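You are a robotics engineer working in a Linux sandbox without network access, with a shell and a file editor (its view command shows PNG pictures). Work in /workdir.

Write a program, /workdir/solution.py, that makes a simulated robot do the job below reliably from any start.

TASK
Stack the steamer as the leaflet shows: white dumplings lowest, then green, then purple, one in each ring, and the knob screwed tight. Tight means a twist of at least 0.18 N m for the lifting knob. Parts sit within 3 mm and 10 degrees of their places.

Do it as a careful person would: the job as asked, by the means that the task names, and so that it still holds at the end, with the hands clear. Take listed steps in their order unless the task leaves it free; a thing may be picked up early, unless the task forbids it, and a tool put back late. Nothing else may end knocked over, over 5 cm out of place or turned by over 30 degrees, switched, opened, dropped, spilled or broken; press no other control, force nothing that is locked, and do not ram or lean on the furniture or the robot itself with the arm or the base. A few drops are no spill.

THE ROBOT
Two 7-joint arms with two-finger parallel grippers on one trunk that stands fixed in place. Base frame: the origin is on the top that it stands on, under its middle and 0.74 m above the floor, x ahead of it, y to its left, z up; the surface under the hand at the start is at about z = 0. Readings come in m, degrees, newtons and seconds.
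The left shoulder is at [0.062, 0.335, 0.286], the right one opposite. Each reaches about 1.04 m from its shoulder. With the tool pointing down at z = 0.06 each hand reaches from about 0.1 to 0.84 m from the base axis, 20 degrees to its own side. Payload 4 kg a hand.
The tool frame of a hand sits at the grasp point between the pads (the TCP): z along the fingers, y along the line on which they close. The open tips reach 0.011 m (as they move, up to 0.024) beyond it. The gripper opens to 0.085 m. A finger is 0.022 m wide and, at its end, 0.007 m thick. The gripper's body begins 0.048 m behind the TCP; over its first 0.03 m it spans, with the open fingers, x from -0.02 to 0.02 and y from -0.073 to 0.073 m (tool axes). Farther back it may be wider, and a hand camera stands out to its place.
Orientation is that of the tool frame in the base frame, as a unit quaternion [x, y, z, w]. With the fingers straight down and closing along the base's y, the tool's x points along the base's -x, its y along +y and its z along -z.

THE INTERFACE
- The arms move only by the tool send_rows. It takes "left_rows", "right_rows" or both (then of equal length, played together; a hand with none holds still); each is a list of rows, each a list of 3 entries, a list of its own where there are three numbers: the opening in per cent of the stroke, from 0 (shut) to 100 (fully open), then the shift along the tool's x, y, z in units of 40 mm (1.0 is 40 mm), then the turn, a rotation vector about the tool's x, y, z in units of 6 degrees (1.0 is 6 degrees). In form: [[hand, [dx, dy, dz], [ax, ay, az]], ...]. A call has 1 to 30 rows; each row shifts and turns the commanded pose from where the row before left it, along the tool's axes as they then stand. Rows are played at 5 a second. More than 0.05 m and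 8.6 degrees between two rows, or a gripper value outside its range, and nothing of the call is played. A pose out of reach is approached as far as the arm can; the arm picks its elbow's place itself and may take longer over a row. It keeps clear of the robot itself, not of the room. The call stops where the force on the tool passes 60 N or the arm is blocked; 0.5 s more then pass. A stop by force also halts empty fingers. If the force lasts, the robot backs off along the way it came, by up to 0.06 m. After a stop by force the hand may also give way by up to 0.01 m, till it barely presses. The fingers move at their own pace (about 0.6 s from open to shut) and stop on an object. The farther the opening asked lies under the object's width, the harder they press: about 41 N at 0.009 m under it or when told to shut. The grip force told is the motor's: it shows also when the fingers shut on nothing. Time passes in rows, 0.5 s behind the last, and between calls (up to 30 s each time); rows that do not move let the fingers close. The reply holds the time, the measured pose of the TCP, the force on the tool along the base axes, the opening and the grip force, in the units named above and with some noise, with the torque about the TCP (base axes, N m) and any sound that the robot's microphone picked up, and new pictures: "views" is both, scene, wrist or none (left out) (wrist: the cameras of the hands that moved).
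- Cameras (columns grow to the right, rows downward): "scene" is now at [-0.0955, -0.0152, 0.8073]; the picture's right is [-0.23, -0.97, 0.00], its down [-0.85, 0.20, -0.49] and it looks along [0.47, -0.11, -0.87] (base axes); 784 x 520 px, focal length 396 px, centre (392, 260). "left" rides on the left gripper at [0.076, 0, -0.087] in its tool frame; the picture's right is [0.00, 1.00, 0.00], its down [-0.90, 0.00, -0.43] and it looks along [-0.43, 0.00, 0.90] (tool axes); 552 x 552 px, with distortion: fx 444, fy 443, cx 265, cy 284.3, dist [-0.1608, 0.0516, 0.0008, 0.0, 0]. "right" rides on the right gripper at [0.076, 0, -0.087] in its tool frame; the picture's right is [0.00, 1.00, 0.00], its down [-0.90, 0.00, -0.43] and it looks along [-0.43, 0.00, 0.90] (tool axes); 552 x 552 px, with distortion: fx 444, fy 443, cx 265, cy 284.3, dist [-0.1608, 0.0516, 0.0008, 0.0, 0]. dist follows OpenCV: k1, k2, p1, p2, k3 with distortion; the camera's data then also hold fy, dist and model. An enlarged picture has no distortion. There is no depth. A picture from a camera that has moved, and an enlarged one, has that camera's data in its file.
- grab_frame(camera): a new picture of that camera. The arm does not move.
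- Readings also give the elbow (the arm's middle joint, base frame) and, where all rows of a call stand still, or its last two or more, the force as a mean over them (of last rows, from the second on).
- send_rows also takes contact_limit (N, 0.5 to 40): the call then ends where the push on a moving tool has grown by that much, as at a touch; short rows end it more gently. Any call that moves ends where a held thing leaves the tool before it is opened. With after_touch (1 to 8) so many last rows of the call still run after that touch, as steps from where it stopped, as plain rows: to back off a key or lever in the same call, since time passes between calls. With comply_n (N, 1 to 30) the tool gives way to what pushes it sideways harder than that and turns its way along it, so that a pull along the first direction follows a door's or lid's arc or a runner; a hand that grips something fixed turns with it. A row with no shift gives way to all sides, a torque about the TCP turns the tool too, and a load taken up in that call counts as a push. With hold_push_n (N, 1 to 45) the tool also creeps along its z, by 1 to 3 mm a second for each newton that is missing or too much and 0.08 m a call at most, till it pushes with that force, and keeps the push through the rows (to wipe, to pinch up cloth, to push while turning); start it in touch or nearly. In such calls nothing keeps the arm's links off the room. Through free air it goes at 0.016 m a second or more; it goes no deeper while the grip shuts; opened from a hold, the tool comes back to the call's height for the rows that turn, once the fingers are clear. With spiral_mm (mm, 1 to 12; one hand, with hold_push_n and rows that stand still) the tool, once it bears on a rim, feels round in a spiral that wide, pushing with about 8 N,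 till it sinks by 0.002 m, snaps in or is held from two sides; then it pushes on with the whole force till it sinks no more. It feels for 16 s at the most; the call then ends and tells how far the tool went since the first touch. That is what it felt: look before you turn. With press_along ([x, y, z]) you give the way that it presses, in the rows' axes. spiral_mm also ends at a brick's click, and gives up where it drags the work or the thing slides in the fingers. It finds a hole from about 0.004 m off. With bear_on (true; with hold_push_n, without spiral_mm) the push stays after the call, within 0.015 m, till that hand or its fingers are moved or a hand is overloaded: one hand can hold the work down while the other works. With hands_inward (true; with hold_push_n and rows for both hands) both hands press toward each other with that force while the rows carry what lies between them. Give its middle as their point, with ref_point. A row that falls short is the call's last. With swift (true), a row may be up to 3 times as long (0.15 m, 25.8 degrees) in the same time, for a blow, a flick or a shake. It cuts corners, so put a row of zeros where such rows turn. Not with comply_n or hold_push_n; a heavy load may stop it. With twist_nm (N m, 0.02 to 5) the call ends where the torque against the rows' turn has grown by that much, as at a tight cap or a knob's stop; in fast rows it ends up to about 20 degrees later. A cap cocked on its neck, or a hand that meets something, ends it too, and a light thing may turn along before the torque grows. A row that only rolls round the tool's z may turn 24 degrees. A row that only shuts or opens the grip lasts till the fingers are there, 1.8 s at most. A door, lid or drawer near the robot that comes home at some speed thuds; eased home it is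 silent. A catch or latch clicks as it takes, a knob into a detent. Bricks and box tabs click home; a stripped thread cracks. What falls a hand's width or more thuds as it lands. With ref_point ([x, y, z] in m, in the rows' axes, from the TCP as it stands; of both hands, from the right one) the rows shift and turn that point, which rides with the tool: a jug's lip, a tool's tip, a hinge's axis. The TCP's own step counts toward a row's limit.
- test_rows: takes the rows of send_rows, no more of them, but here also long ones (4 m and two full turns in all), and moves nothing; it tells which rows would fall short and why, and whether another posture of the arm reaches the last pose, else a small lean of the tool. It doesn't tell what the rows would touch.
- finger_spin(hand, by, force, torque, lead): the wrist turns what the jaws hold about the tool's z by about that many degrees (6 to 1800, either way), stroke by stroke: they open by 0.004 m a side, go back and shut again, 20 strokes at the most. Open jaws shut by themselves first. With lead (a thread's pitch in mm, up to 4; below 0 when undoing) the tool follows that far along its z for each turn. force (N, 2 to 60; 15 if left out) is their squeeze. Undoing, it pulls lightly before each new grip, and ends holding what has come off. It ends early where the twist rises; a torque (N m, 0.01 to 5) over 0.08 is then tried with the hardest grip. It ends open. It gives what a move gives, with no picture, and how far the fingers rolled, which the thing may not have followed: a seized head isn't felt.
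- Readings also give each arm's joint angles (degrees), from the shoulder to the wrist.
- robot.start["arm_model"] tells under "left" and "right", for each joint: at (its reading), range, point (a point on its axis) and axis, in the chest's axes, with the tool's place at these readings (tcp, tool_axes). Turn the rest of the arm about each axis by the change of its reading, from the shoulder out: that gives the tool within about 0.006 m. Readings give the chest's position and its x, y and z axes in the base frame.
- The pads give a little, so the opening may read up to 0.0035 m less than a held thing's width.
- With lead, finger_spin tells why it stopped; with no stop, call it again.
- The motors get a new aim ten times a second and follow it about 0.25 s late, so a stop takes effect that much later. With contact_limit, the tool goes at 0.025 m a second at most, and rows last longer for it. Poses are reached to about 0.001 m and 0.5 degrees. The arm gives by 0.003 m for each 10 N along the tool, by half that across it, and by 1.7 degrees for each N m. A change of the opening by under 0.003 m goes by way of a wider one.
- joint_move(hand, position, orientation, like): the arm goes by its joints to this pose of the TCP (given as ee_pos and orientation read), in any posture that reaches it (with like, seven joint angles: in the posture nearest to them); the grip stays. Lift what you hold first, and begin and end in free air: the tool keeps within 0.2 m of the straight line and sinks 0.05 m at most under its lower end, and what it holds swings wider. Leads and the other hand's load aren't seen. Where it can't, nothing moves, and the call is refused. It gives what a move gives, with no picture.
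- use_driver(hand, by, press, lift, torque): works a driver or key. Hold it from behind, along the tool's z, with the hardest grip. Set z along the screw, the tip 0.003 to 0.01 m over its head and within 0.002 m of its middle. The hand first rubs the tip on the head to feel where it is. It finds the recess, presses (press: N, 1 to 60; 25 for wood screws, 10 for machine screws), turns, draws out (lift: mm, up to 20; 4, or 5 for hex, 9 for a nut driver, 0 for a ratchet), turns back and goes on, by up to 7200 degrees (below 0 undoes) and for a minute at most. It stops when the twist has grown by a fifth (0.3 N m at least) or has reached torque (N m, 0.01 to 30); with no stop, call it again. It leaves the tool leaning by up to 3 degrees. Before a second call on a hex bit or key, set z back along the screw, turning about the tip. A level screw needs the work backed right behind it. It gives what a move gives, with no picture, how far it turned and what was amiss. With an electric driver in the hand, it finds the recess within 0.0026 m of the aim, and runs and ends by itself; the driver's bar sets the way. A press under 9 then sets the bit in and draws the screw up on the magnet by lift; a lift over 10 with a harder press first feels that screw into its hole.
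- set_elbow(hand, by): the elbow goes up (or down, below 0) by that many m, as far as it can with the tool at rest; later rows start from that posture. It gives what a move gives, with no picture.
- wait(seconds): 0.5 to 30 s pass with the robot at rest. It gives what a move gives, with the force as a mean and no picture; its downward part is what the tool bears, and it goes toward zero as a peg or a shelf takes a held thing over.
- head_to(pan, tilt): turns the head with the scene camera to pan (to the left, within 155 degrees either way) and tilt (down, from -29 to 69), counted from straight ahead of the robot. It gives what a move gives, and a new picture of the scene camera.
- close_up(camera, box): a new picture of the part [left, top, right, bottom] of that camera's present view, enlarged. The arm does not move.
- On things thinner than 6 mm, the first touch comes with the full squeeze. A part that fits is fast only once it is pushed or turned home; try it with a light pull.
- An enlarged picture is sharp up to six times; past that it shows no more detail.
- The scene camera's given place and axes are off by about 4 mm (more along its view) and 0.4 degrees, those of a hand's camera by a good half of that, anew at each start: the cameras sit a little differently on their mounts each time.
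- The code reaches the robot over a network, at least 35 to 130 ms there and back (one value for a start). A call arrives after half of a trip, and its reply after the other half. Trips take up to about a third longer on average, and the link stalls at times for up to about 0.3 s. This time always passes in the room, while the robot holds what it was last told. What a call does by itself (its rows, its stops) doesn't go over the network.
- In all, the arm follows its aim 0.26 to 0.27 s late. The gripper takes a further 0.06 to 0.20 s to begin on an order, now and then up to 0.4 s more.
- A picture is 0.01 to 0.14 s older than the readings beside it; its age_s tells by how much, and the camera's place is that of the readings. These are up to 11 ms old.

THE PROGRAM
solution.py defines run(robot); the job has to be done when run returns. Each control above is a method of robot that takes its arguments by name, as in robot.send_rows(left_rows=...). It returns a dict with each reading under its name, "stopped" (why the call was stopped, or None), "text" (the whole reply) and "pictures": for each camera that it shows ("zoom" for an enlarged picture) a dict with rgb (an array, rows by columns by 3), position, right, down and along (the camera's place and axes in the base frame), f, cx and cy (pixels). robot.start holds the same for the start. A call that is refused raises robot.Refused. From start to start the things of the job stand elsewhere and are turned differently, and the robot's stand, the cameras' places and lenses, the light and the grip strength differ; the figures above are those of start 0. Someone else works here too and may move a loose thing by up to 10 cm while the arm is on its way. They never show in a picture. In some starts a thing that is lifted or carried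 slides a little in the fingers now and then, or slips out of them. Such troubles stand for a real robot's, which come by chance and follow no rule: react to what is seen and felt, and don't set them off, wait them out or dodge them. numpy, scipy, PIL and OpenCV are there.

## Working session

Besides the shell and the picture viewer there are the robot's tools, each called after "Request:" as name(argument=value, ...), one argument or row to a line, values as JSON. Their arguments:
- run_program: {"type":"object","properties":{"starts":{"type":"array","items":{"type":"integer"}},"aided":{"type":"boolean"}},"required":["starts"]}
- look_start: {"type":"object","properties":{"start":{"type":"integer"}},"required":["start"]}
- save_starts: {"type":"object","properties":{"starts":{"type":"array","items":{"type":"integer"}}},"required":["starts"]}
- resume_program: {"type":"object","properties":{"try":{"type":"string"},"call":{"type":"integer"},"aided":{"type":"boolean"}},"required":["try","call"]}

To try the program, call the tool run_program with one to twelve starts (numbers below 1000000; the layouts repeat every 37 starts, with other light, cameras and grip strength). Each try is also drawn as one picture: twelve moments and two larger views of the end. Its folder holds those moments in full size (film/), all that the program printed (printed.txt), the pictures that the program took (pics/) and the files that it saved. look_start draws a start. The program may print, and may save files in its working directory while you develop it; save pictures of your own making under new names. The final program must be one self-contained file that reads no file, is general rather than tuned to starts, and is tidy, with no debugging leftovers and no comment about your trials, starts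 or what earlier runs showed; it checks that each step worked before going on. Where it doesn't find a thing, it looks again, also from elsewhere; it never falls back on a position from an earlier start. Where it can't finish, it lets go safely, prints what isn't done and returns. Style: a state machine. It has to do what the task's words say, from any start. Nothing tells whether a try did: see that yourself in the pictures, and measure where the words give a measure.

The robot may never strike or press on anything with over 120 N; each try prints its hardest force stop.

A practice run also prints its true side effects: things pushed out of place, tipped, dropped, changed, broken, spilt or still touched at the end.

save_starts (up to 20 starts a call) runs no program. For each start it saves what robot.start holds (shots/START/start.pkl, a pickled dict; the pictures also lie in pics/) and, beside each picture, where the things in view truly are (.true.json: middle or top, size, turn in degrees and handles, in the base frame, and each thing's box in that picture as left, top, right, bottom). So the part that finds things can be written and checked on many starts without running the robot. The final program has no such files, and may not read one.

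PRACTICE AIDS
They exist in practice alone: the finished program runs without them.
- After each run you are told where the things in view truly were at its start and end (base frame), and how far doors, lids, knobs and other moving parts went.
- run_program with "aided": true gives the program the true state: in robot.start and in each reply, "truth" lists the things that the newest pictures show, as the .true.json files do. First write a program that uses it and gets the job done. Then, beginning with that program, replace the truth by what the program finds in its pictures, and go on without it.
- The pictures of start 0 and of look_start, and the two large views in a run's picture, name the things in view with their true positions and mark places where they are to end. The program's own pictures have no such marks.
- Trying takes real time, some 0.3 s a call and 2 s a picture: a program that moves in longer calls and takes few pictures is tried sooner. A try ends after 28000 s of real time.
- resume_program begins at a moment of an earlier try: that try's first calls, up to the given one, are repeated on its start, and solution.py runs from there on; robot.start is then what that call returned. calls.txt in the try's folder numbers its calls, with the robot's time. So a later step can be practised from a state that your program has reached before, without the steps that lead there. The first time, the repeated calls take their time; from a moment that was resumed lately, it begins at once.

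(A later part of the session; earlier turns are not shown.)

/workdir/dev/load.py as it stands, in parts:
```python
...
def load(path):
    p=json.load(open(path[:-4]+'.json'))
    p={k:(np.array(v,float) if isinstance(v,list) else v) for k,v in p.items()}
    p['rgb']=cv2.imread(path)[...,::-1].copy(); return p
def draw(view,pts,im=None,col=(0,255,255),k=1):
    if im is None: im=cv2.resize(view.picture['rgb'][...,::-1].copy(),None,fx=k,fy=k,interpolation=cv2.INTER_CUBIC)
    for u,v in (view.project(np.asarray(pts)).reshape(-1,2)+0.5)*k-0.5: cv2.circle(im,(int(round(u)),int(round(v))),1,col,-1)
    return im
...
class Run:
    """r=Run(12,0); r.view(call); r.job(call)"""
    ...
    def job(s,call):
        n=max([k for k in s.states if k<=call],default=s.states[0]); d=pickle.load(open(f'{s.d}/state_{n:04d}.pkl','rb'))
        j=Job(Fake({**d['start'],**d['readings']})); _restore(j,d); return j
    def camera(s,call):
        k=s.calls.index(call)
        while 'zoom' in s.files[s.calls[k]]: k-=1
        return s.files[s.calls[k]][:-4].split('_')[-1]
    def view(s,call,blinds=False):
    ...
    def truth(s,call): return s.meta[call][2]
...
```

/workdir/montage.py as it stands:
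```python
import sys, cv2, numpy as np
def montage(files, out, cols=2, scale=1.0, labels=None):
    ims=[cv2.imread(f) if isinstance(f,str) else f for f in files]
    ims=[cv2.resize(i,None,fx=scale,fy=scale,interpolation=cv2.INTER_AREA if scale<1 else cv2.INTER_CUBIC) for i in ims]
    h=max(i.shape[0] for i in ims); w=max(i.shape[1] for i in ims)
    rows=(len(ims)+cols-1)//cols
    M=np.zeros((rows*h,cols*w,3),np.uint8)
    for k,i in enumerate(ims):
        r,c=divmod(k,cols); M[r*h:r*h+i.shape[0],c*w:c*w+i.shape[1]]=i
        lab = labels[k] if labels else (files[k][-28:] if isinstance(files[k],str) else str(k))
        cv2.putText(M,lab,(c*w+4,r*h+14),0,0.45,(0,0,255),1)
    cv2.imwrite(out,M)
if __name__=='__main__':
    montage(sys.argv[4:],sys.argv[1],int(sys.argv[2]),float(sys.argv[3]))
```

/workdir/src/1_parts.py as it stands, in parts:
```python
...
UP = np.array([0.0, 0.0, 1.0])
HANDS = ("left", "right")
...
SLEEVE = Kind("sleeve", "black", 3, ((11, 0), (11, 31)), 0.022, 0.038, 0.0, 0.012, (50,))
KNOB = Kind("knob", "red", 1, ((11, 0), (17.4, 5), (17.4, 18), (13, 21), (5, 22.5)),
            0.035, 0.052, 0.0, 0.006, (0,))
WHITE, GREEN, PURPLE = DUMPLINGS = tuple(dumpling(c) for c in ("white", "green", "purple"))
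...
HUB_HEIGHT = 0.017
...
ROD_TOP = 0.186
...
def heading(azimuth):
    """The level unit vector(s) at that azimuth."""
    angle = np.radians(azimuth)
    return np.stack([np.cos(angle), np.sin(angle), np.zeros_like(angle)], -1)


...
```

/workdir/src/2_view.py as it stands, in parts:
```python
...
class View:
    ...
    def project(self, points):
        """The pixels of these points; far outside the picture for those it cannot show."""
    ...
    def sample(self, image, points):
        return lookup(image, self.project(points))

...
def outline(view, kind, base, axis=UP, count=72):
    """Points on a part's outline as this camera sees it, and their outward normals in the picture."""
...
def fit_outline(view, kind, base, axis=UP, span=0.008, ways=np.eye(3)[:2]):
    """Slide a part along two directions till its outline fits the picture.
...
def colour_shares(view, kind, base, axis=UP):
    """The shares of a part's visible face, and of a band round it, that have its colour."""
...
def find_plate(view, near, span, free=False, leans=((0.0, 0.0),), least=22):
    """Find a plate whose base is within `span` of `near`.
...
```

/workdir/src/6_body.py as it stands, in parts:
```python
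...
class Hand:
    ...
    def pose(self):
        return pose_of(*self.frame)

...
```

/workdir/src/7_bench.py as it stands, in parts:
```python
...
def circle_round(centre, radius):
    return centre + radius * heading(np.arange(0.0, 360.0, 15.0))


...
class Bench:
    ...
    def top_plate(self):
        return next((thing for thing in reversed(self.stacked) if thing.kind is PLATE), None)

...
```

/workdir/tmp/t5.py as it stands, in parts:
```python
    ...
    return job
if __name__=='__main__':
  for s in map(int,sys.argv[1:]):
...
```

```bash
cd /workdir; for s in 4 10 11; do python notable.py runs/021_start$s | cut -c1-190 | grep -v "finish" | head -34; done
```

```text
== 021_start4
   #30 take_stock  | stand [0.3536 0.1393 0. ] -1.0 {'plate': 3, 'white ': 4, 'green ': 4, 'purple': 4, 'sleeve': 4, 'knob': 1}
   #133 set_in_ring right white | felt None off [-0.6677 0.2679]
   #440 choose left purple | pick left purple dumpling [ 0.1952 -0.1728 0.004 ] grip [ 90. -35.] cost 10.8 cpu 0.8
   #453 set_in_ring left purple | felt 4.0 off [-0.7612 0.2633]
   #478 thread_on right sleeve | felt 4.0 off [-0.0116 -0.5186]
   #478 thread_on right sleeve | felt 4.0 off [ 0.7307 -0.1115]
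   #478 thread_on right sleeve | felt 30.2 off [ 0.7884 -0.3186]
   #478 thread_on right sleeve | felt 29.8 off [ 0.1884 -0.4186]
   #478 thread_on right sleeve | felt 10.4 off [ 1.6253 -1.1055]
   #504 choose right knob | pick right knob [0.2365 0.2877 0.004 ] grip [105. 20.] cost 12.3 ASIDE cpu 5.0
    [ 838.1] #518 put_aside
   #534 set_knob right knob | felt 7.4 off [-2.1548 0.4535]
   #534 set_knob right knob | c 538 send_rows right [0.3539, 0.139, 0.2078] F [-0.3, -0.1, 0.7] M [0.08, 0.03, -0.01] op 0.0349 33.9 stopped in row 1 (right hand): it sank and bears again, o
   #542 screw_tight right knob | knob height 544 0.177214428006877
   #542 screw_tight right knob | c 602 send_rows right [0.3532, 0.1398, 0.1962] F [0.2, 0.5, 0.5] M [-0.02, -0.01, -0.07] op 0.0334 33.2 stopped in row 12 (right hand): the torque grew by th
   #542 screw_tight right knob | knob height 613 0.171202049793215
== 021_start10
   #28 take_stock  | stand [ 0.3541 -0.021 0. ] 6.2 {'plate': 3, 'white ': 4, 'green ': 4, 'purple': 4, 'sleeve': 4, 'knob': 1}
   #259 set_in_ring right green | felt None off [0.0388 1.0141]
   #432 inspect right purple | stacked 16 stand [ 0.3534 -0.0213 0. ] 5.7 offs [2.0, 1.6, 0.7] loose on it []
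   #448 set_in_ring right purple | felt None off [-0.2926 -0.1253]
   #457 inspect right purple | stacked 17 stand [ 0.3533 -0.0211 0. ] 5.9 offs [0.2, 1.5, 2.1, 0.8] loose on it []
   #484 inspect left sleeve | stacked 18 stand [ 0.3532 -0.0209 0. ] 5.9 offs [2.1, 0.1, 1.6, 0.4] loose on it []
   #507 inspect right knob | stacked 19 stand [ 0.3537 -0.0214 0. ] 5.9 offs [1.7, 2.0, 0.2, 0.7] loose on it []
   #509 screw_tight right knob | knob height 511 0.1774756070886931
   #509 screw_tight right knob | c 584 send_rows right [0.3544, -0.0202, 0.1956] F [-0.8, -1.4, 0.4] M [0.04, 0.0, -0.14] op 0.0331 25.2 stopped in row 7 (right hand): the torque grew by the
   #509 screw_tight right knob | knob height 597 0.17104971483285344
== 021_start11
   #28 take_stock  | stand [ 0.3547 -0.2221 0. ] 82.2 {'plate': 3, 'white ': 4, 'green ': 3, 'purple': 2, 'sleeve': 3, 'knob': 1}
   #28 approach left plate | c 33 send_rows left [0.4808, 0.2079, 0.1616] F [-0.3, -0.6, -0.6] M [0.01, -0.02, 0.0] op 0.031 0.2 stopped in row 15 (left hand): the arm was blocked {'the left
    [ 59.3] #33 recover stopped in row 15 (left hand): the arm was blocked; the commanded pose is now the measured one
   #66 calibrate left plate | c 74 send_rows right [0.3995, -0.1386, 0.2859] F [1.1, -0.5, 0.2] M [-0.01, 0.02, 0.01] op 0.0855 0.1 {'hardest press of base, trunk or arm so far': '43 N', 'st
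    [ 119.6] #74 recover out of reach
   #74 inspect left plate | c 75 send_rows right [0.3996, -0.1387, 0.2887] F [0.6, -0.8, 0.6] M [-0.01, 0.03, -0.02] op 0.0855 0.1 {'hardest press of base, trunk or arm so far': '43 N', 'sto
    [ 120.5] #75 recover out of reach
   #75 inspect left plate | c 76 send_rows right [0.3998, -0.1389, 0.2924] F [0.5, 0.2, 0.1] M [0.02, 0.01, 0.0] op 0.0855 0.2 {'hardest press of base, trunk or arm so far': '43 N', 'stops s
    [ 121.3] #76 recover out of reach
   #76 inspect left plate | c 77 send_rows right [0.3992, -0.1379, 0.2953] F [-0.3, 0.0, 0.4] M [0.01, 0.01, 0.03] op 0.0855 0.1 {'hardest press of base, trunk or arm so far': '43 N', 'stops
    [ 122.2] #77 recover out of reach
   #134 approach right white | sight 137 True [ 0.6145 -0.509 0. ] d [-8.4022 2.2451] ('white du', [0.615, -0.51, 0.015], -19.0, 0)
   #158 choose right white | pick right white dumpling [ 0.4971 -0.6385 0. ] grip [-150. 0.] cost 12.5 ASIDE cpu 3.2
    [ 265.7] #169 put_aside
   #213 thread_on left sleeve | felt 126.6 off [-0.083 -0.5124]
   #213 thread_on left sleeve | felt 122.6 off [1.217 0.9876]
   #213 thread_on left sleeve | felt 123.2 off [-0.0713 -0.5484]
   #213 thread_on left sleeve | felt 121.5 off [0.0372 0.1652]
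   #213 thread_on left sleeve | felt 103.8 off [1.1694 1.0593]
   #213 thread_on left sleeve | felt 103.4 off [ 0.0921 -1.4179]
    [ 378.8] #233 put_aside
   #248 thread_on left sleeve | felt 126.1 off [-0.685 0.0025]
   #248 thread_on left sleeve | felt 121.1 off [1.715 0.4025]
   #248 thread_on left sleeve | felt 122.7 off [0.683 0.2264]
   #248 thread_on left sleeve | felt 122.6 off [0.9819 0.324 ]
   #248 thread_on left sleeve | felt 122.0 off [ 0.1825 -0.1019]
   #248 thread_on left sleeve | felt 121.8 off [-0.5133 0.4884]
    [ 427.6] #268 put_aside
   #285 thread_on left sleeve | felt 122.2 off [1.4867 0.4176]
   #285 thread_on left sleeve | felt 121.9 off [0.5867 1.0176]
   #285 thread_on left sleeve | felt 122.4 off [0.3106 0.473 ]
   #285 thread_on left sleeve | felt 122.6 off [-0.0047 0.3047]
   #285 thread_on left sleeve | felt 118.7 off [ 1.064 -0.4271]
```

```bash
cd /workdir; f() { sed -n "$2" runs/021_start$1/printed.txt | sed -e "s/{'hardest.*//; s/send_rows //; s/stopped in row//; s/(.* hand)://" | cut -c1-150; }; f 11 '/#201 \|#20[0-9] choose/,/#233 put/p' | head -44; echo; f 4 '/#478 thread/,/inspect/p'; echo; f 13 '/#51 thread/,/stacked/p'; grep -h "measure_rod" -A1 runs/021_start13/printed.txt | head; grep -c . runs/021_start11/printed.txt; python notable.py runs/021_start11 | tail -n +35 | cut -c1-170 | head -30
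```

```text
[ 785.3] #478 thread_on 
   c 483 right [0.3614, 0.1307, 0.2228] F [-0.5, -0.3, 0.0] M [0.02, 0.02, -0.01] op 0.0219 34.1  {} 
   c 484 right [0.3615, 0.1307, 0.2219] F [-0.8, 0.0, 1.5] M [0.02, 0.03, 0.03] op 0.0219 33.9  5  TOUCH {} 
    felt 4.0 off [-0.0116 -0.5186]
   c 487 right [0.3599, 0.1335, 0.223] F [0.2, -0.2, 0.3] M [0.01, -0.01, 0.03] op 0.0219 33.8  {} 
   c 488 right [0.3605, 0.1329, 0.2219] F [0.5, 0.0, 0.6] M [0.0, 0.02, 0.03] op 0.0219 33.6  5  TOUCH {} 
    felt 4.0 off [ 0.7307 -0.1115]
   c 493 right [0.3635, 0.1295, 0.2228] F [0.1, -0.4, -1.2] M [0.02, 0.03, 0.0] op 0.0219 34.0  {} 
   c 494 right [0.3633, 0.1296, 0.2162] F [-0.5, -0.1, -0.8] M [0.0, 0.0, 0.01] op 0.0219 33.5  {} 
    felt None off [0.0461 0.1742]
   c 496 right [0.3623, 0.1309, 0.2071] F [1.1, 0.3, 0.0] M [0.03, 0.0, 0.0] op 0.0219 34.0  5  TOUCH {} 
    felt 30.2 off [ 0.7884 -0.3186]
   c 498 right [0.3617, 0.1308, 0.2067] F [1.2, -0.7, 0.5] M [-0.04, -0.05, 0.01] op 0.0219 33.8  3  TOUCH {} 
    felt 29.8 off [ 0.1884 -0.4186]
   c 500 right [0.3637, 0.1307, 0.1873] F [0.5, -0.5, -1.7] M [0.02, 0.01, 0.0] op 0.0219 34.0  7  TOUCH {} 
    felt 10.4 off [ 1.6253 -1.1055]
[ 813.3] #502 inspect 

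[  74.8] #51 thread_on 
    held 52 True [-0.0548  0.0477  0.0643] tilt -0.0 turn 0.1
   c 57 left [0.2921, 0.1277, 0.2152] F [0.2, 0.3, -1.9] M [0.02, 0.0, 0.01] op 0.0219 27.3  {} 
   c 58 left [0.291, 0.1284, 0.2089] F [0.5, -0.5, -0.8] M [-0.02, 0.0, 0.02] op 0.0219 26.9  {} 
    felt None off [-1.0407 -0.1485]
   c 60 left [0.2923, 0.1288, 0.0653] F [1.0, -3.2, -2.9] M [-0.05, -0.02, -0.01] op 0.0219 26.7  30  TOUCH {} 
    felt 7.8 off [0.2593 0.2515]
   c 62 left [0.2921, 0.1292, 0.0642] F [-0.4, -2.6, 0.4] M [-0.1, 0.03, 0.04] op 0.0219 27.0  {} 
   c 63 left [0.2921, 0.1292, 0.0576] F [0.3, -0.2, 0.5] M [-0.05, 0.03, 0.02] op 0.0219 26.5  9  TOUCH {} 
    felt 0.1 off [0.0593 0.6515]
[  96.3] #65 inspect 
    stacked 1 stand [0.2856 0.123  0.    ] 0.4 offs [] loose on it []
[  50.7] #32 measure_rod 
    stand [0.2863 0.1222 0.    ] 0.0 [('steamer ', [0.286, 0.122, 0.093], -90.0, 0)]
[  54.1] #34 measure_rod 
    stand [0.2859 0.1223 0.    ] 0.4 [('steamer ', [0.286, 0.122, 0.093], -90.0, 0)]
542
   #285 thread_on left sleeve | felt 75.0 off [0.8394 1.0319]
    [ 482.1] #306 put_aside
   #329 inspect left sleeve | stacked 6 stand [ 0.3539 -0.2257 0. ] 81.7 offs [2.0, 1.6, 1.8, 1.8] loose on it []
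   #344 thread_on right plate | held 345 True [-3.3376 0.1747 0.1307] tilt 0.9 turn 4.5
   #344 thread_on right plate | felt 4.3 off [-0.4569 -0.1799]
   #344 thread_on right plate | felt 4.5 off [-0.0101 0.9391]
   #344 thread_on right plate | felt 4.6 off [-0.1037 -0.2989]
   #344 thread_on right plate | felt 4.3 off [0.6241 0.6669]
   #344 thread_on right plate | felt 6.7 off [0.1431 1.9201]
   #493 carry left plate | c 495 send_rows left [0.46, 0.1549, 0.1608] F [-0.5, -0.6, 1.5] M [-0.05, 0.04, 0.0] op 0.0 32.4 stopped in row 8 (left hand): the held thing l
    [ 759.1] #495 recover a part slipped
   #565 set_in_ring right purple | felt -2.2 off [-0.2069 -1.0905]
   #583 carry right purple | c 585 send_rows right [0.3004, -0.6426, 0.1796] F [-0.4, -1.1, 1.9] M [0.06, 0.0, -0.03] op 0.0342 0.1 stopped in row 9 (right hand): the hel
    [ 903.1] #585 recover a part slipped
   #589 approach right purple | sight 592 True [ 0.31 -0.6471 0. ] d [13. -5.5941] ('purple d', [0.311, -0.647, 0.015], 43.0, 0)
   #648 thread_on left sleeve | felt 26.3 off [-0.2026 1.4287]
   #648 thread_on left sleeve | felt 26.1 off [0.7974 0.4287]
   #648 thread_on left sleeve | felt 25.9 off [0.5664 0.8453]
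   #648 thread_on left sleeve | felt 25.8 off [1.6637 0.3576]
   #648 thread_on left sleeve | felt 25.8 off [0.2675 0.6097]
   #648 thread_on left sleeve | felt 25.9 off [0.5685 0.7294]
    [1029.3] #667 put_aside
   #696 choose left knob | pick left knob [ 0.1005 -0.0061 0. ] grip [-180. 45.] cost 14.0 ASIDE cpu 2.0
   #696 approach left knob | sight 699 True [ 0.1044 -0.0154 0. ] d [ 3.9282 -9.2941] ('white du', [0.309, -0.219, 0.046], -177.0, 0)
   #699 choose left knob | pick left knob [ 0.1044 -0.0154 0. ] grip [180. 45.] cost 13.1 ASIDE cpu 2.2
    [1088.4] #713 put_aside
   #728 set_knob left knob | felt -1.8 off [ 0.2562 -0.5582]
   #736 screw_tight left knob | knob height 738 0.17860500471083646
   #736 screw_tight left knob | c 796 send_rows left [0.3554, -0.2239, 0.198] F [1.2, -0.5, -1.4] M [-0.09, 0.02, -0.08] op 0.0334 39.6 stopped in row 13 (left hand): the
   #736 screw_tight left knob | knob height 809 0.17165824879955216
```

```bash
cd /workdir; sed -n '1,22p' runs/021_start13/printed.txt | cut -c1-200; sed -n '1,34p' runs/021_start13/calls.txt | tr '\n' ';'; python - <<'E'
exec(open('dev/load.py').read())
r=Run(21,13)
for c in r.calls:
    if c<36 and c in r.meta and r.meta[c][2]:
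        print(c,r.files[c][-12:],[(t['centre'],t['yaw']) for t in r.meta[c][2] if 'stand' in t['name']])
E
sed -n '/#213 thread/,/#233 put/p' runs/021_start11/printed.txt | sed -e "s/{'hardest.*//; s/send_rows //; s/stopped in row//; s/(.* hand)://" | cut -c1-150 | head -12;  grep -B8 "#213 thread" runs/021_start11/printed.txt | cut -c1-150
```

```text
[   0.0] #0 look_round 
[  19.9] #8 find_stand 
[  23.5] #16 find_stand 
    stand [0.3144 0.1579 0.    ] 0.0 {'plate': 3, 'white ': 0, 'green ': 0, 'purple': 0, 'sleeve': 0, 'knob': 0}
[  28.0] #24 calibrate 
    mounts [ 0.0005 -0.0008  0.0025  0.0018  0.0022  0.0002] [0. 0. 0. 0. 0. 0.]
[  50.7] #32 measure_rod 
    stand [0.2863 0.1222 0.    ] 0.0 [('steamer ', [0.286, 0.122, 0.093], -90.0, 0)]
[  54.1] #34 measure_rod 
    stand [0.2859 0.1223 0.    ] 0.4 [('steamer ', [0.286, 0.122, 0.093], -90.0, 0)]
[  56.7] #39 take_stock 
    stand [0.2859 0.1223 0.    ] 0.4 {'plate': 3, 'white ': 4, 'green ': 4, 'purple': 4, 'sleeve': 3, 'knob': 1}
    mount [0. 0. 0. 0. 0. 0.] room 0.775 0.768 -0.453 [0.6288 0.162  0.1369] 2
[  56.7] #39 choose 
    pick left plate [0.4159 0.3461 0.004 ] grip [-80.018  50.   ] cost 2.0   cpu 0.1
[  56.7] #39 approach 
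    sight 42 True [0.4158 0.3455 0.004 ] d [-0.0763 -0.5776] ('steaming', [0.416, 0.346, 0.013], -35.0, 0)
[  62.8] #42 grasp 
    sight 44 True [0.4161 0.3453 0.004 ] d [ 0.2599 -0.1359] ('steaming', [0.416, 0.346, 0.013], -35.0, 0)
   c 47 send_rows left [0.4141, 0.3538, 0.0332] F [-1.0, 0.3, 0.1] M [-0.01, 0.0, -0.01] op 0.0308 0.0  {} 
[  69.8] #48 carry 
[  74.8] #51 thread_on 
1 1.5 s head_to;2 3.1 s head_to;3 9.8 s send_rows;4 12.8 s joint_move;5 18.1 s send_rows;6 19.9 s joint_move;7 20.0 s grab_frame;8 20.1 s grab_frame;9 21.8 s head_to;10 21.9 s close_up;11 23.5 s head_to;12 23.6 s close_up;13 23.9 s close_up;14 24.1 s close_up;15 24.2 s close_up;16 24.4 s close_up;17 26.3 s head_to;18 26.4 s close_up;19 28.0 s head_to;20 28.1 s close_up;21 28.4 s close_up;22 28.6 s close_up;23 28.7 s close_up;24 28.9 s close_up;25 31.7 s joint_move;26 34.8 s send_rows;27 34.9 s grab_frame;28 41.6 s send_rows;29 41.7 s grab_frame;30 48.6 s send_rows;31 50.7 s send_rows;32 50.8 s grab_frame;33 54.1 s send_rows;34 54.2 s grab_frame;1 01_scene.png [([0.298, 0.149, 0.093], -90.0)]
2 02_scene.png [([0.298, 0.149, 0.093], -90.0)]
7 009_left.png [([0.298, 0.149, 0.093], -90.0)]
8 10_right.png [([0.298, 0.149, 0.093], -90.0)]
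9 11_scene.png [([0.298, 0.149, 0.093], -90.0)]
10 012_zoom.png [([0.298, 0.149, 0.093], -90.0)]
11 13_scene.png [([0.298, 0.149, 0.093], -90.0)]
12 014_zoom.png [([0.298, 0.149, 0.093], -90.0)]
13 015_zoom.png [([0.298, 0.149, 0.093], -90.0)]
14 016_zoom.png [([0.298, 0.149, 0.093], -90.0)]
15 017_zoom.png [([0.298, 0.149, 0.093], -90.0)]
16 018_zoom.png [([0.298, 0.149, 0.093], -90.0)]
17 19_scene.png [([0.298, 0.149, 0.093], -90.0)]
18 020_zoom.png [([0.298, 0.149, 0.093], -90.0)]
19 21_scene.png [([0.298, 0.149, 0.093], -90.0)]
20 022_zoom.png [([0.298, 0.149, 0.093], -90.0)]
21 023_zoom.png [([0.298, 0.149, 0.093], -90.0)]
22 024_zoom.png [([0.298, 0.149, 0.093], -90.0)]
23 025_zoom.png [([0.298, 0.149, 0.093], -90.0)]
24 026_zoom.png [([0.298, 0.149, 0.093], -90.0)]
27 030_left.png [([0.298, 0.149, 0.093], -90.0)]
29 033_left.png [([0.298, 0.149, 0.093], -90.0)]
32 037_left.png [([0.298, 0.149, 0.093], -90.0)]
34 040_left.png [([0.286, 0.122, 0.093], -90.0)]
[ 347.2] #213 thread_on 
   c 216 left [0.3607, -0.216, 0.2224] F [0.4, -0.4, -0.2] M [-0.02, -0.01, 0.02] op 0.0217 39.8  
   c 217 left [0.3603, -0.2163, 0.2141] F [-0.6, -0.5, -0.4] M [0.01, -0.04, -0.02] op 0.0217 39.7  
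    felt None off [-0.083  -0.6124]
   c 219 left [0.3603, -0.2162, 0.2064] F [0.6, 0.2, -0.3] M [-0.01, 0.02, 0.02] op 0.0217 39.5  5  TOUCH 
    felt 126.6 off [-0.083  -0.5124]
   c 221 left [0.3616, -0.2147, 0.2024] F [0.9, 1.3, 0.2] M [0.03, -0.06, 0.01] op 0.0217 39.8  4  TOUCH 
    felt 122.6 off [1.217  0.9876]
   c 223 left [0.3597, -0.2158, 0.203] F [0.3, 0.2, -0.3] M [0.01, -0.03, -0.02] op 0.0209 39.9  3  TOUCH 
    felt 123.2 off [-0.0713 -0.5484]
   c 225 left [0.361, -0.216, 0.2013] F [0.0, 1.4, 0.0] M [0.03, -0.04, -0.03] op 0.0209 40.0  4  TOUCH 
    felt 121.5 off [0.0372 0.1652]
[ 323.7] #199 choose 
    pick left sleeve [ 0.2118 -0.2348  0.    ] grip [-105.   50.] cost 2.1 rest  cpu 0.3
[ 323.7] #199 approach 
    sight 205 True [ 0.2117 -0.2352  0.    ] d [-0.0497 -0.3587] ('spacer s', [0.212, -0.236, 0.016], 130.0, 0)
[ 337.0] #205 grasp 
    sight 207 True [ 0.212 -0.235  0.   ] d [0.2534 0.1812] ('spacer s', [0.212, -0.236, 0.016], 130.0, 0)
   c 209 send_rows left [0.2148, -0.2246, 0.0348] F [0.2, -0.8, -1.0] M [-0.02, 0.0, 0.0] op 0.0383 0.1  {'hardest press of base, trunk or arm so far'
[ 342.9] #210 carry 
[ 347.2] #213 thread_on 
```

```bash
cd /workdir; sed -n '/#344 thread/,/inspect/p' runs/021_start11/printed.txt | sed -e "s/{'hardest.*//; s/send_rows //; s/stopped in row//; s/(.* hand)://" | cut -c1-150 | head -30; python - <<'E'
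exec(open('dev/load.py').read())
r=Run(21,11)
print([ (t['name'],t['centre'],t['yaw'],t['tilt']) for t in r.truth(345) if t['centre'][2]>0.05]); j=r.job(345); print(j.bench.stand.at,j.hold, j.goal)
print(r.truth(345)[0])
E
```

```text
[ 543.4] #344 thread_on 
    held 345 True [-3.3376  0.1747  0.1307] tilt 0.9 turn 4.5
   c 349 right [0.3579, -0.2316, 0.2167] F [-0.8, 0.2, -1.6] M [-0.03, -0.02, -0.01] op 0.0213 40.1  
   c 350 right [0.3581, -0.2315, 0.2164] F [0.9, -0.7, 0.2] M [0.01, 0.0, 0.01] op 0.0213 40.5  4  TOUCH 
    felt 4.3 off [-0.4569 -0.1799]
   c 354 right [0.3571, -0.2284, 0.2166] F [0.0, -0.4, -1.4] M [-0.05, -0.03, -0.03] op 0.0213 40.1  
   c 355 right [0.3569, -0.2285, 0.2166] F [0.1, 0.1, 0.9] M [-0.02, 0.0, -0.01] op 0.0213 39.9  3  TOUCH 
    felt 4.5 off [-0.0101  0.9391]
   c 361 right [0.36, -0.2331, 0.2175] F [0.2, -0.2, -1.4] M [-0.02, 0.0, 0.0] op 0.0213 39.7  
   c 362 right [0.3601, -0.2335, 0.2167] F [-0.6, 1.4, 0.7] M [0.0, 0.0, 0.01] op 0.0213 39.7  4  TOUCH 
    felt 4.6 off [-0.1037 -0.2989]
   c 365 right [0.3571, -0.2324, 0.2169] F [0.5, -0.3, -1.6] M [-0.03, 0.01, 0.0] op 0.0213 39.3  
   c 366 right [0.3573, -0.2323, 0.2164] F [0.4, 0.2, 0.5] M [-0.01, -0.01, -0.01] op 0.0213 39.5  3  TOUCH 
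    felt 4.3 off [0.6241 0.6669]
   c 369 right [0.36, -0.2294, 0.2177] F [-1.2, 0.0, -0.9] M [0.03, 0.0, 0.01] op 0.0213 40.2  
   c 370 right [0.3605, -0.23, 0.2101] F [-0.1, 0.8, -1.1] M [0.01, 0.01, -0.04] op 0.0213 40.3  
    felt None off [ 0.0621 -0.3267]
   c 372 right [0.3587, -0.2294, 0.1128] F [0.0, 4.4, -3.5] M [0.01, -0.04, -0.01] op 0.0213 40.0  22  TOUCH 
    felt 6.7 off [0.1431 1.9201]
   c 374 right [0.3588, -0.2303, 0.1119] F [2.1, 8.0, 0.9] M [0.25, -0.08, 0.0] op 0.0213 39.6  
   c 375 right [0.3591, -0.2292, 0.1071] F [1.3, 3.6, -2.7] M [0.03, -0.01, 0.0] op 0.0213 39.8  8  TOUCH 
    felt 1.0 off [0.5431 2.1201]
[ 583.3] #377 inspect 
[('steamer stand', [0.355, -0.223, 0.093], -98.0, 0), ('spacer sleeve', [0.355, -0.224, 0.061], 165.0, 0), ('steaming plate', [0.356, -0.226, 0.218], -103.0, 1)]
[ 0.3539 -0.2257  0.    ] Hold(kind=Kind(name='plate', colour='steel', count=3, outline=((72, 0), (72, 2)), width=0.022, gap=0.031, squeeze=0.0, foot=0.004, tilts=(50,)), base=array([-0.0154, -0.    ,  0.0246]), tilt=np.float64(49.99736336659938), turn=np.float64(135.0271550363263)) [   0.3613   -0.2145    0.0811 -127.4786   49.7743]
{'name': 'steamer stand', 'centre': [0.355, -0.223, 0.093], 'size': [0.148, 0.148, 0.186], 'yaw': -98.0, 'tilt': 0, 'foot_top_z': [0.0, 0.186]}
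```

```bash
cd /workdir; cat > tmp/t11.py <<'E'
exec(open('dev/load.py').read())
import re
def inspects(r):
    log=open(r.d+'/printed.txt').read().split('\n'); pick=''
    for i,l in enumerate(log):
        if l.strip().startswith('pick'): pick=l.split()[2]
        m=re.match(r'\[.*\] #(\d+) inspect',l)
        if m:
            nxt=next(int(re.match(r'\[.*\] #(\d+)',k).group(1)) for k in log[i+1:] if k.startswith('['))
            yield pick,nxt
if __name__=='__main__':
  for run,s in eval(sys.argv[1]):
    r=Run(run,s); out=[]
    for pick,nxt in inspects(r):
        if nxt not in r.files or nxt not in r.states: continue
        j=r.job(nxt); b=j.bench; T=[t for t in r.truth(nxt) if 'stand' in t['name']]
        if not T: continue
        cam=r.camera(nxt); h=j.body.hands[HANDS.index(cam)]
        e=(b.stand.at[:2]-T[0]['centre'][:2])*1000; az=h.pose[3]; a=heading(az)[:2]
        out.append('%d%s%d:%.1f,%.1f'%(nxt,cam[0],az,e@a,e@[-a[1],a[0]]))
    print(run,s,*out); print('   ',j.body.mounts['left']*1000,j.body.mounts['right']*1000)
E
python tmp/t11.py "[(21,11),(21,4),(21,10),(21,13)]"; grep -n "calibrate\|mounts" runs/021_start11/printed.txt | cut -c1-200
```

```text
21 11 66l-90:-0.9,0.2 82l-90:1.9,-0.5 109r90:-2.6,0.5 134r-45:0.9,-2.5 158r-60:1.2,-1.9 199r-44:0.7,-2.4 331l-134:2.7,1.1 379r135:-0.1,0.3 400r-45:-0.3,-0.9 420r89:-1.1,0.6 439r-59:-0.2,-0.2 461l-90:0.3,0.3 484l-149:-0.5,0.7 502r-44:0.3,-0.2 530r-45:-0.1,-0.1 554r-45:-0.2,-0.4 575r-74:-0.3,-0.5 589r-59:-0.7,-0.6 614r89:0.1,0.1 637l-89:0.1,-0.3 696l-134:-0.6,-0.9 736l-134:-0.3,-0.9 812l-90:-0.5,-0.2
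    [ 0.7676  2.346   0.7871  4.2882 -2.5275 -2.1074] [-0.8633 -1.5117  2.3858  2.9281  0.1929 -1.5237]
21 4 54l-135:-1.0,1.1 89l29:1.1,-0.3 119l29:0.9,0.0 143l29:1.1,-1.0 169l30:0.7,-1.0 193l59:1.1,-1.2 223l30:0.8,-0.5 243l-89:-0.7,0.9 264l89:1.0,-0.4 287l29:0.3,-0.1 315l29:0.3,-0.4 343r134:-0.5,-0.3 371l60:0.2,-0.8 393l29:0.1,0.1 418r165:-1.2,0.5 440l29:0.5,-0.2 462l74:0.7,-0.2 504r134:-0.1,-0.1 542r150:-0.6,0.3 616r14:0.8,0.5
    [-1.2595  0.154   0.3427  0.1548 -0.2241  1.3418] [-1.2106  1.0568 -0.6636 -3.6322 -0.3396 -1.3817]
21 10 52l75:-0.9,0.6 92l-59:0.6,-0.6 120l-60:0.9,-1.0 148l-59:1.1,-1.1 174l-59:0.5,-0.6 196l-150:0.2,-0.3 223l-135:0.8,-0.6 245l-165:0.0,-0.4 268r-89:-0.5,-0.2 290r89:0.2,0.2 312r0:0.0,-0.4 335r149:0.3,-0.2 367r15:-0.0,0.1 387r90:-0.2,0.5 411r0:-0.2,-0.4 434r-89:0.3,-0.6 459r-179:0.7,0.1 486l-150:0.6,-0.5 509r-30:-0.1,-0.5 600r30:0.2,0.2
    [ 1.7507  0.9617  2.8009 -0.132  -0.4984  0.3703] [ 1.3612 -1.459   0.7423  0.474   2.893  -2.7297]
21 13 67l-134:0.3,-0.3 102l30:-1.0,0.1 127l29:-1.5,0.0 153r90:-0.6,1.8 180l29:-1.9,0.3 209r150:1.2,1.3 235r149:0.1,0.7 255r-179:-0.6,0.4 280l29:-0.2,-0.5 311l30:-0.0,0.7 338l30:-0.3,0.1 364r149:-0.1,0.2 395r90:-0.3,0.2 419l30:-0.5,-0.4 445l-120:0.5,-0.7 471l29:-0.2,0.1 530r120:0.7,0.8 560l29:0.1,-0.1
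    [ 0.5037 -0.7659  2.4753  1.8178  2.1882  0.1661] [ 1.2475 -0.3841 -0.5517 -3.7142  3.0504  0.731 ]
4:[  23.1] #16 calibrate 
5:    mounts [ 0.0008  0.0023  0.0008  0.0043 -0.0025 -0.0021] [0. 0. 0. 0. 0. 0.]
39:[ 101.4] #66 calibrate 
54:[ 136.4] #82 calibrate 
55:    mounts [ 0.0008  0.0023  0.0008  0.0043 -0.0025 -0.0021] [-0.0009 -0.0015  0.0024  0.0029  0.0002 -0.0015]
```

```bash
cd /workdir; python - <<'E'
exec(open('dev/load.py').read())
r=Run(21,11); files=[]
for c in (66,82,109,134,199,331,379):
    j=r.job(c); v=r.view(c); b=j.bench
    T=r.truth(c); print(c,b.stand.at,[(t['name'][:9],t['centre'],t['yaw'],t['tilt']) for t in T if np.hypot(*(np.array(t['centre'][:2])-b.stand.at[:2]))<0.01])
    f=find_plate(v,b.top_plate.at,0.015,free=True,least=12); print('    free',f.at,round(f.lean,1),f.axes[:2,2],len(f.dots),'cam',v.position)
    u,w=v.project(b.top_plate.at).astype(int); pts=np.vstack([circle_round(b.stand.at+ROD_TOP*UP,0.002)[::3],circle_round(b.top_plate.at+HUB_HEIGHT*UP,0.011)])
    im=draw(v,pts,k=3)[3*(w-60):3*(w+60),3*(u-60):3*(u+60)]
    fn=f'tmp/s_{c}.png'; cv2.imwrite(fn,im); files.append(fn)
montage(files,'tmp/m1.png',4,0.9)
E
```

```text
66 [ 0.3552 -0.2211  0.    ] [('steamer s', [0.355, -0.222, 0.093], -98.0, 0), ('steaming ', [0.355, -0.222, 0.037], -98.0, 0)]
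    free [ 0.3552 -0.2211  0.0283] 0.2 [-0.001  -0.0025] 84 cam [ 0.3529 -0.2216  0.3345]
82 [ 0.3545 -0.2239  0.    ] [('steamer s', [0.355, -0.222, 0.093], -98.0, 0), ('steaming ', [0.355, -0.222, 0.037], -98.0, 0)]
    free [ 0.3553 -0.2212  0.0279] 0.2 [-0.0005 -0.0037] 84 cam [ 0.3532 -0.2177  0.3343]
109 [ 0.3545 -0.2246  0.    ] [('steamer s', [0.355, -0.222, 0.093], -98.0, 0), ('steaming ', [0.355, -0.222, 0.037], -97.0, 0)]
    free [ 0.3553 -0.2221  0.0281] 0.1 [-0.0018 -0.001 ] 68 cam [ 0.3518 -0.2226  0.3326]
134 [ 0.3538 -0.2244  0.    ] [('steamer s', [0.355, -0.222, 0.093], -98.0, 0), ('steaming ', [0.355, -0.222, 0.037], -98.0, 0)]
    free [ 0.3546 -0.2219  0.0281] 0.1 [-0.0004  0.0011] 52 cam [ 0.3559 -0.2245  0.3325]
199 [ 0.3538 -0.2242  0.    ] [('steamer s', [0.355, -0.222, 0.093], -98.0, 0), ('steaming ', [0.355, -0.222, 0.037], -98.0, 0)]
    free [ 0.3546 -0.2218  0.0283] 0.1 [ 0.0016 -0.0008] 20 cam [ 0.3553 -0.2259  0.3337]
331 [ 0.3539 -0.2257  0.    ] [('steamer s', [0.355, -0.223, 0.093], -98.0, 0), ('spacer sl', [0.355, -0.224, 0.061], 165.0, 0), ('steaming ', [0.354, -0.224, 0.037], -98.0, 0)]
    free [ 0.3547 -0.2232  0.0282] 0.2 [-0.0033 -0.0016] 20 cam [ 0.3563 -0.2227  0.334 ]
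379 [ 0.3549 -0.2233  0.    ] [('steamer s', [0.355, -0.223, 0.093], -98.0, 0), ('spacer sl', [0.355, -0.224, 0.061], 165.0, 0), ('steaming ', [0.354, -0.224, 0.037], -98.0, 0), ('steaming ', [0.354, -0.224, 0.085], -99.0, 0)]
    free [ 0.3549 -0.2233  0.0764] 0.2 [-0.0032 -0.0021] 84 cam [ 0.3525 -0.2252  0.333 ]
```

View /workdir/tmp/m1.png

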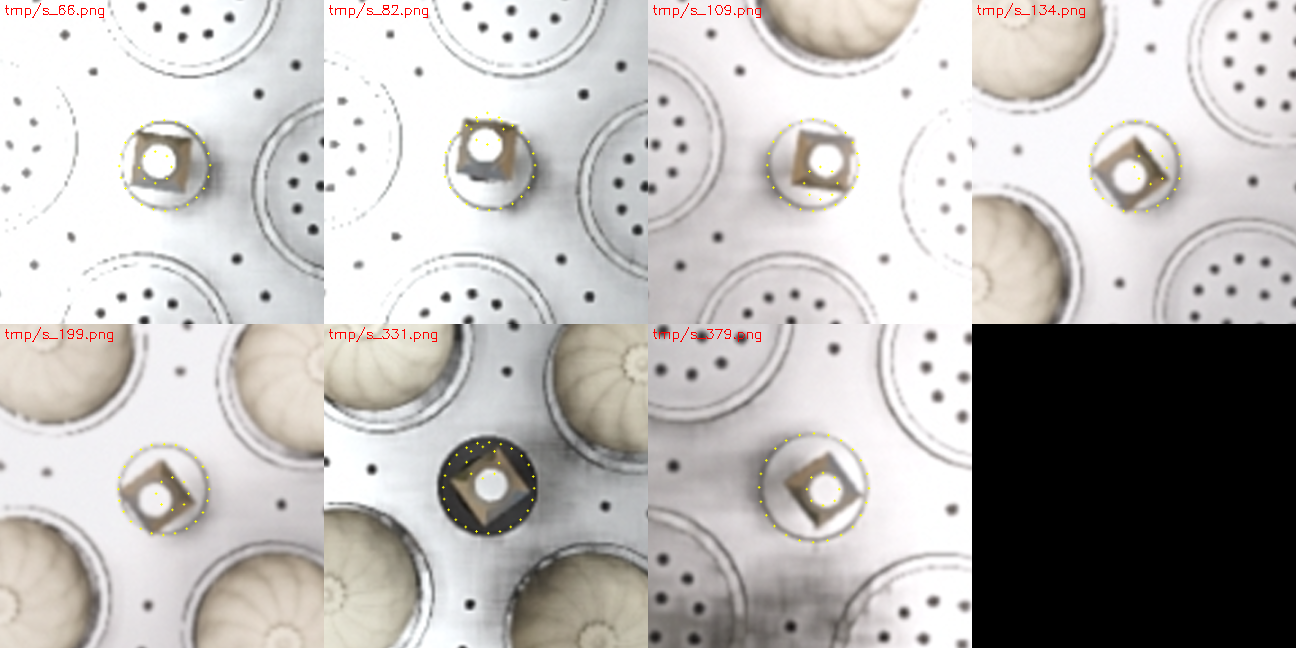

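```bash
cd /workdir; python - <<'E'
exec(open('dev/load.py').read())
files=[]
def crop(r,c,at,kind,half=70,k=2):
    v=r.view(c,True); at=np.array(at,float)
    b,fit,iv=fit_outline(v,kind,at,span=0.009)
    print(c,r.files[c][-9:],b,round(fit,2),round(iv,2),np.round(colour_shares(v,kind,b),2),v.sample(v.tone,at+0.02*UP),v.sample(v.tone,circle_round(at,0.03)).mean(0))
    u,w=np.clip(v.project(at+0.01*UP),half,v.size-half).astype(int)
    im=draw(v,outline(v,kind,at)[0][::6],k=k); m=cv2.resize(v.clear,None,fx=k,fy=k); im[m<0.5]//=np.array([1,2,2],np.uint8)
    f=f'tmp/s_{len(files)}.png'; cv2.imwrite(f,cv2.resize(im[k*(w-half):k*(w+half),k*(u-half):k*(u+half)],(320,320))); files.append(f)
r=Run(21,8)
for c in r.calls:
    if 466<=c<530:
        v=r.view(c,True); p=v.project(np.array([0.31,-0.02,0.015]))
        if (p>20).all() and (p<v.size-20).all() and len(files)<9 and 'scene' not in r.files[c]: crop(r,c,(0.31,-0.02,0.004),SLEEVE,100 if c==466 else 50)
r=Run(21,6); crop(r,491,(0.14,0.371,0),KNOB,120); crop(r,121,(0.176,0.08,0),WHITE,120)
r=Run(21,13); crop(r,568,(0.091,0.225,0),KNOB,120)
montage(files,'tmp/m1.png',4,1)
E
```

```text
466 _left.png [ 0.3155 -0.0197  0.004 ] 0.3 1.0 [1. 1.] [-0.1775  0.3384 -2.5488] [-0.1534  0.283  -1.1872]
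468 _zoom.png [ 0.3034 -0.0207  0.004 ] 0.63 1.0 [1. 1.] [-0.1916  0.3028 -1.5682] [-0.1744  0.3019 -0.8903]
470 _zoom.png [ 0.3051 -0.0197  0.004 ] 0.61 1.0 [1. 1.] [-0.1705  0.3024 -1.6164] [-0.1713  0.3018 -0.9448]
476 right.png [ 0.3152 -0.0226  0.004 ] 0.34 1.0 [1. 1.] [-0.177   0.3371 -1.9133] [-0.1769  0.3117 -0.9398]
494 right.png [ 0.303  -0.0191  0.004 ] 0.58 1.0 [0.98 0.99] [-0.1288  0.2794 -2.9985] [-0.1753  0.3069 -0.6373]
499 _left.png [ 0.3206 -0.0202  0.004 ] 0.01 0.06 [0.   0.23] [-0.084   0.163  -1.4864] [-0.1023  0.1933 -1.1004]
503 _left.png [ 0.3084 -0.0138  0.004 ] 0.32 1.0 [1. 1.] [-0.1529  0.2719 -3.0307] [-0.1552  0.2764 -1.3347]
505 _left.png [ 0.3085 -0.0111  0.004 ] 0.6 0.38 [0.51 0.99] [-0.166   0.2664 -1.6481] [-0.0278  0.401  -0.8829]
516 _left.png [ 0.3109 -0.0179  0.004 ] 0.19 0.1 [0.02 0.4 ] [-0.0727  0.142  -1.3506] [-0.1212  0.2305 -1.4494]
491 _left.png [0.1393 0.3703 0.    ] 0.8 0.41 [0.84 0.  ] [ 1.1945  0.16   -0.7784] [ 0.2257  0.0618 -0.4891]
121 _left.png [0.1756 0.08   0.    ] 0.88 1.0 [0.38 0.  ] [-0.0883  0.1083 -0.5803] [ 0.0189 -0.0234 -0.6054]
568 _left.png [0.0906 0.2254 0.    ] 0.73 0.44 [0.82 0.01] [ 1.0063  0.1886 -1.0741] [ 0.259  -0.0318 -0.542 ]
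```

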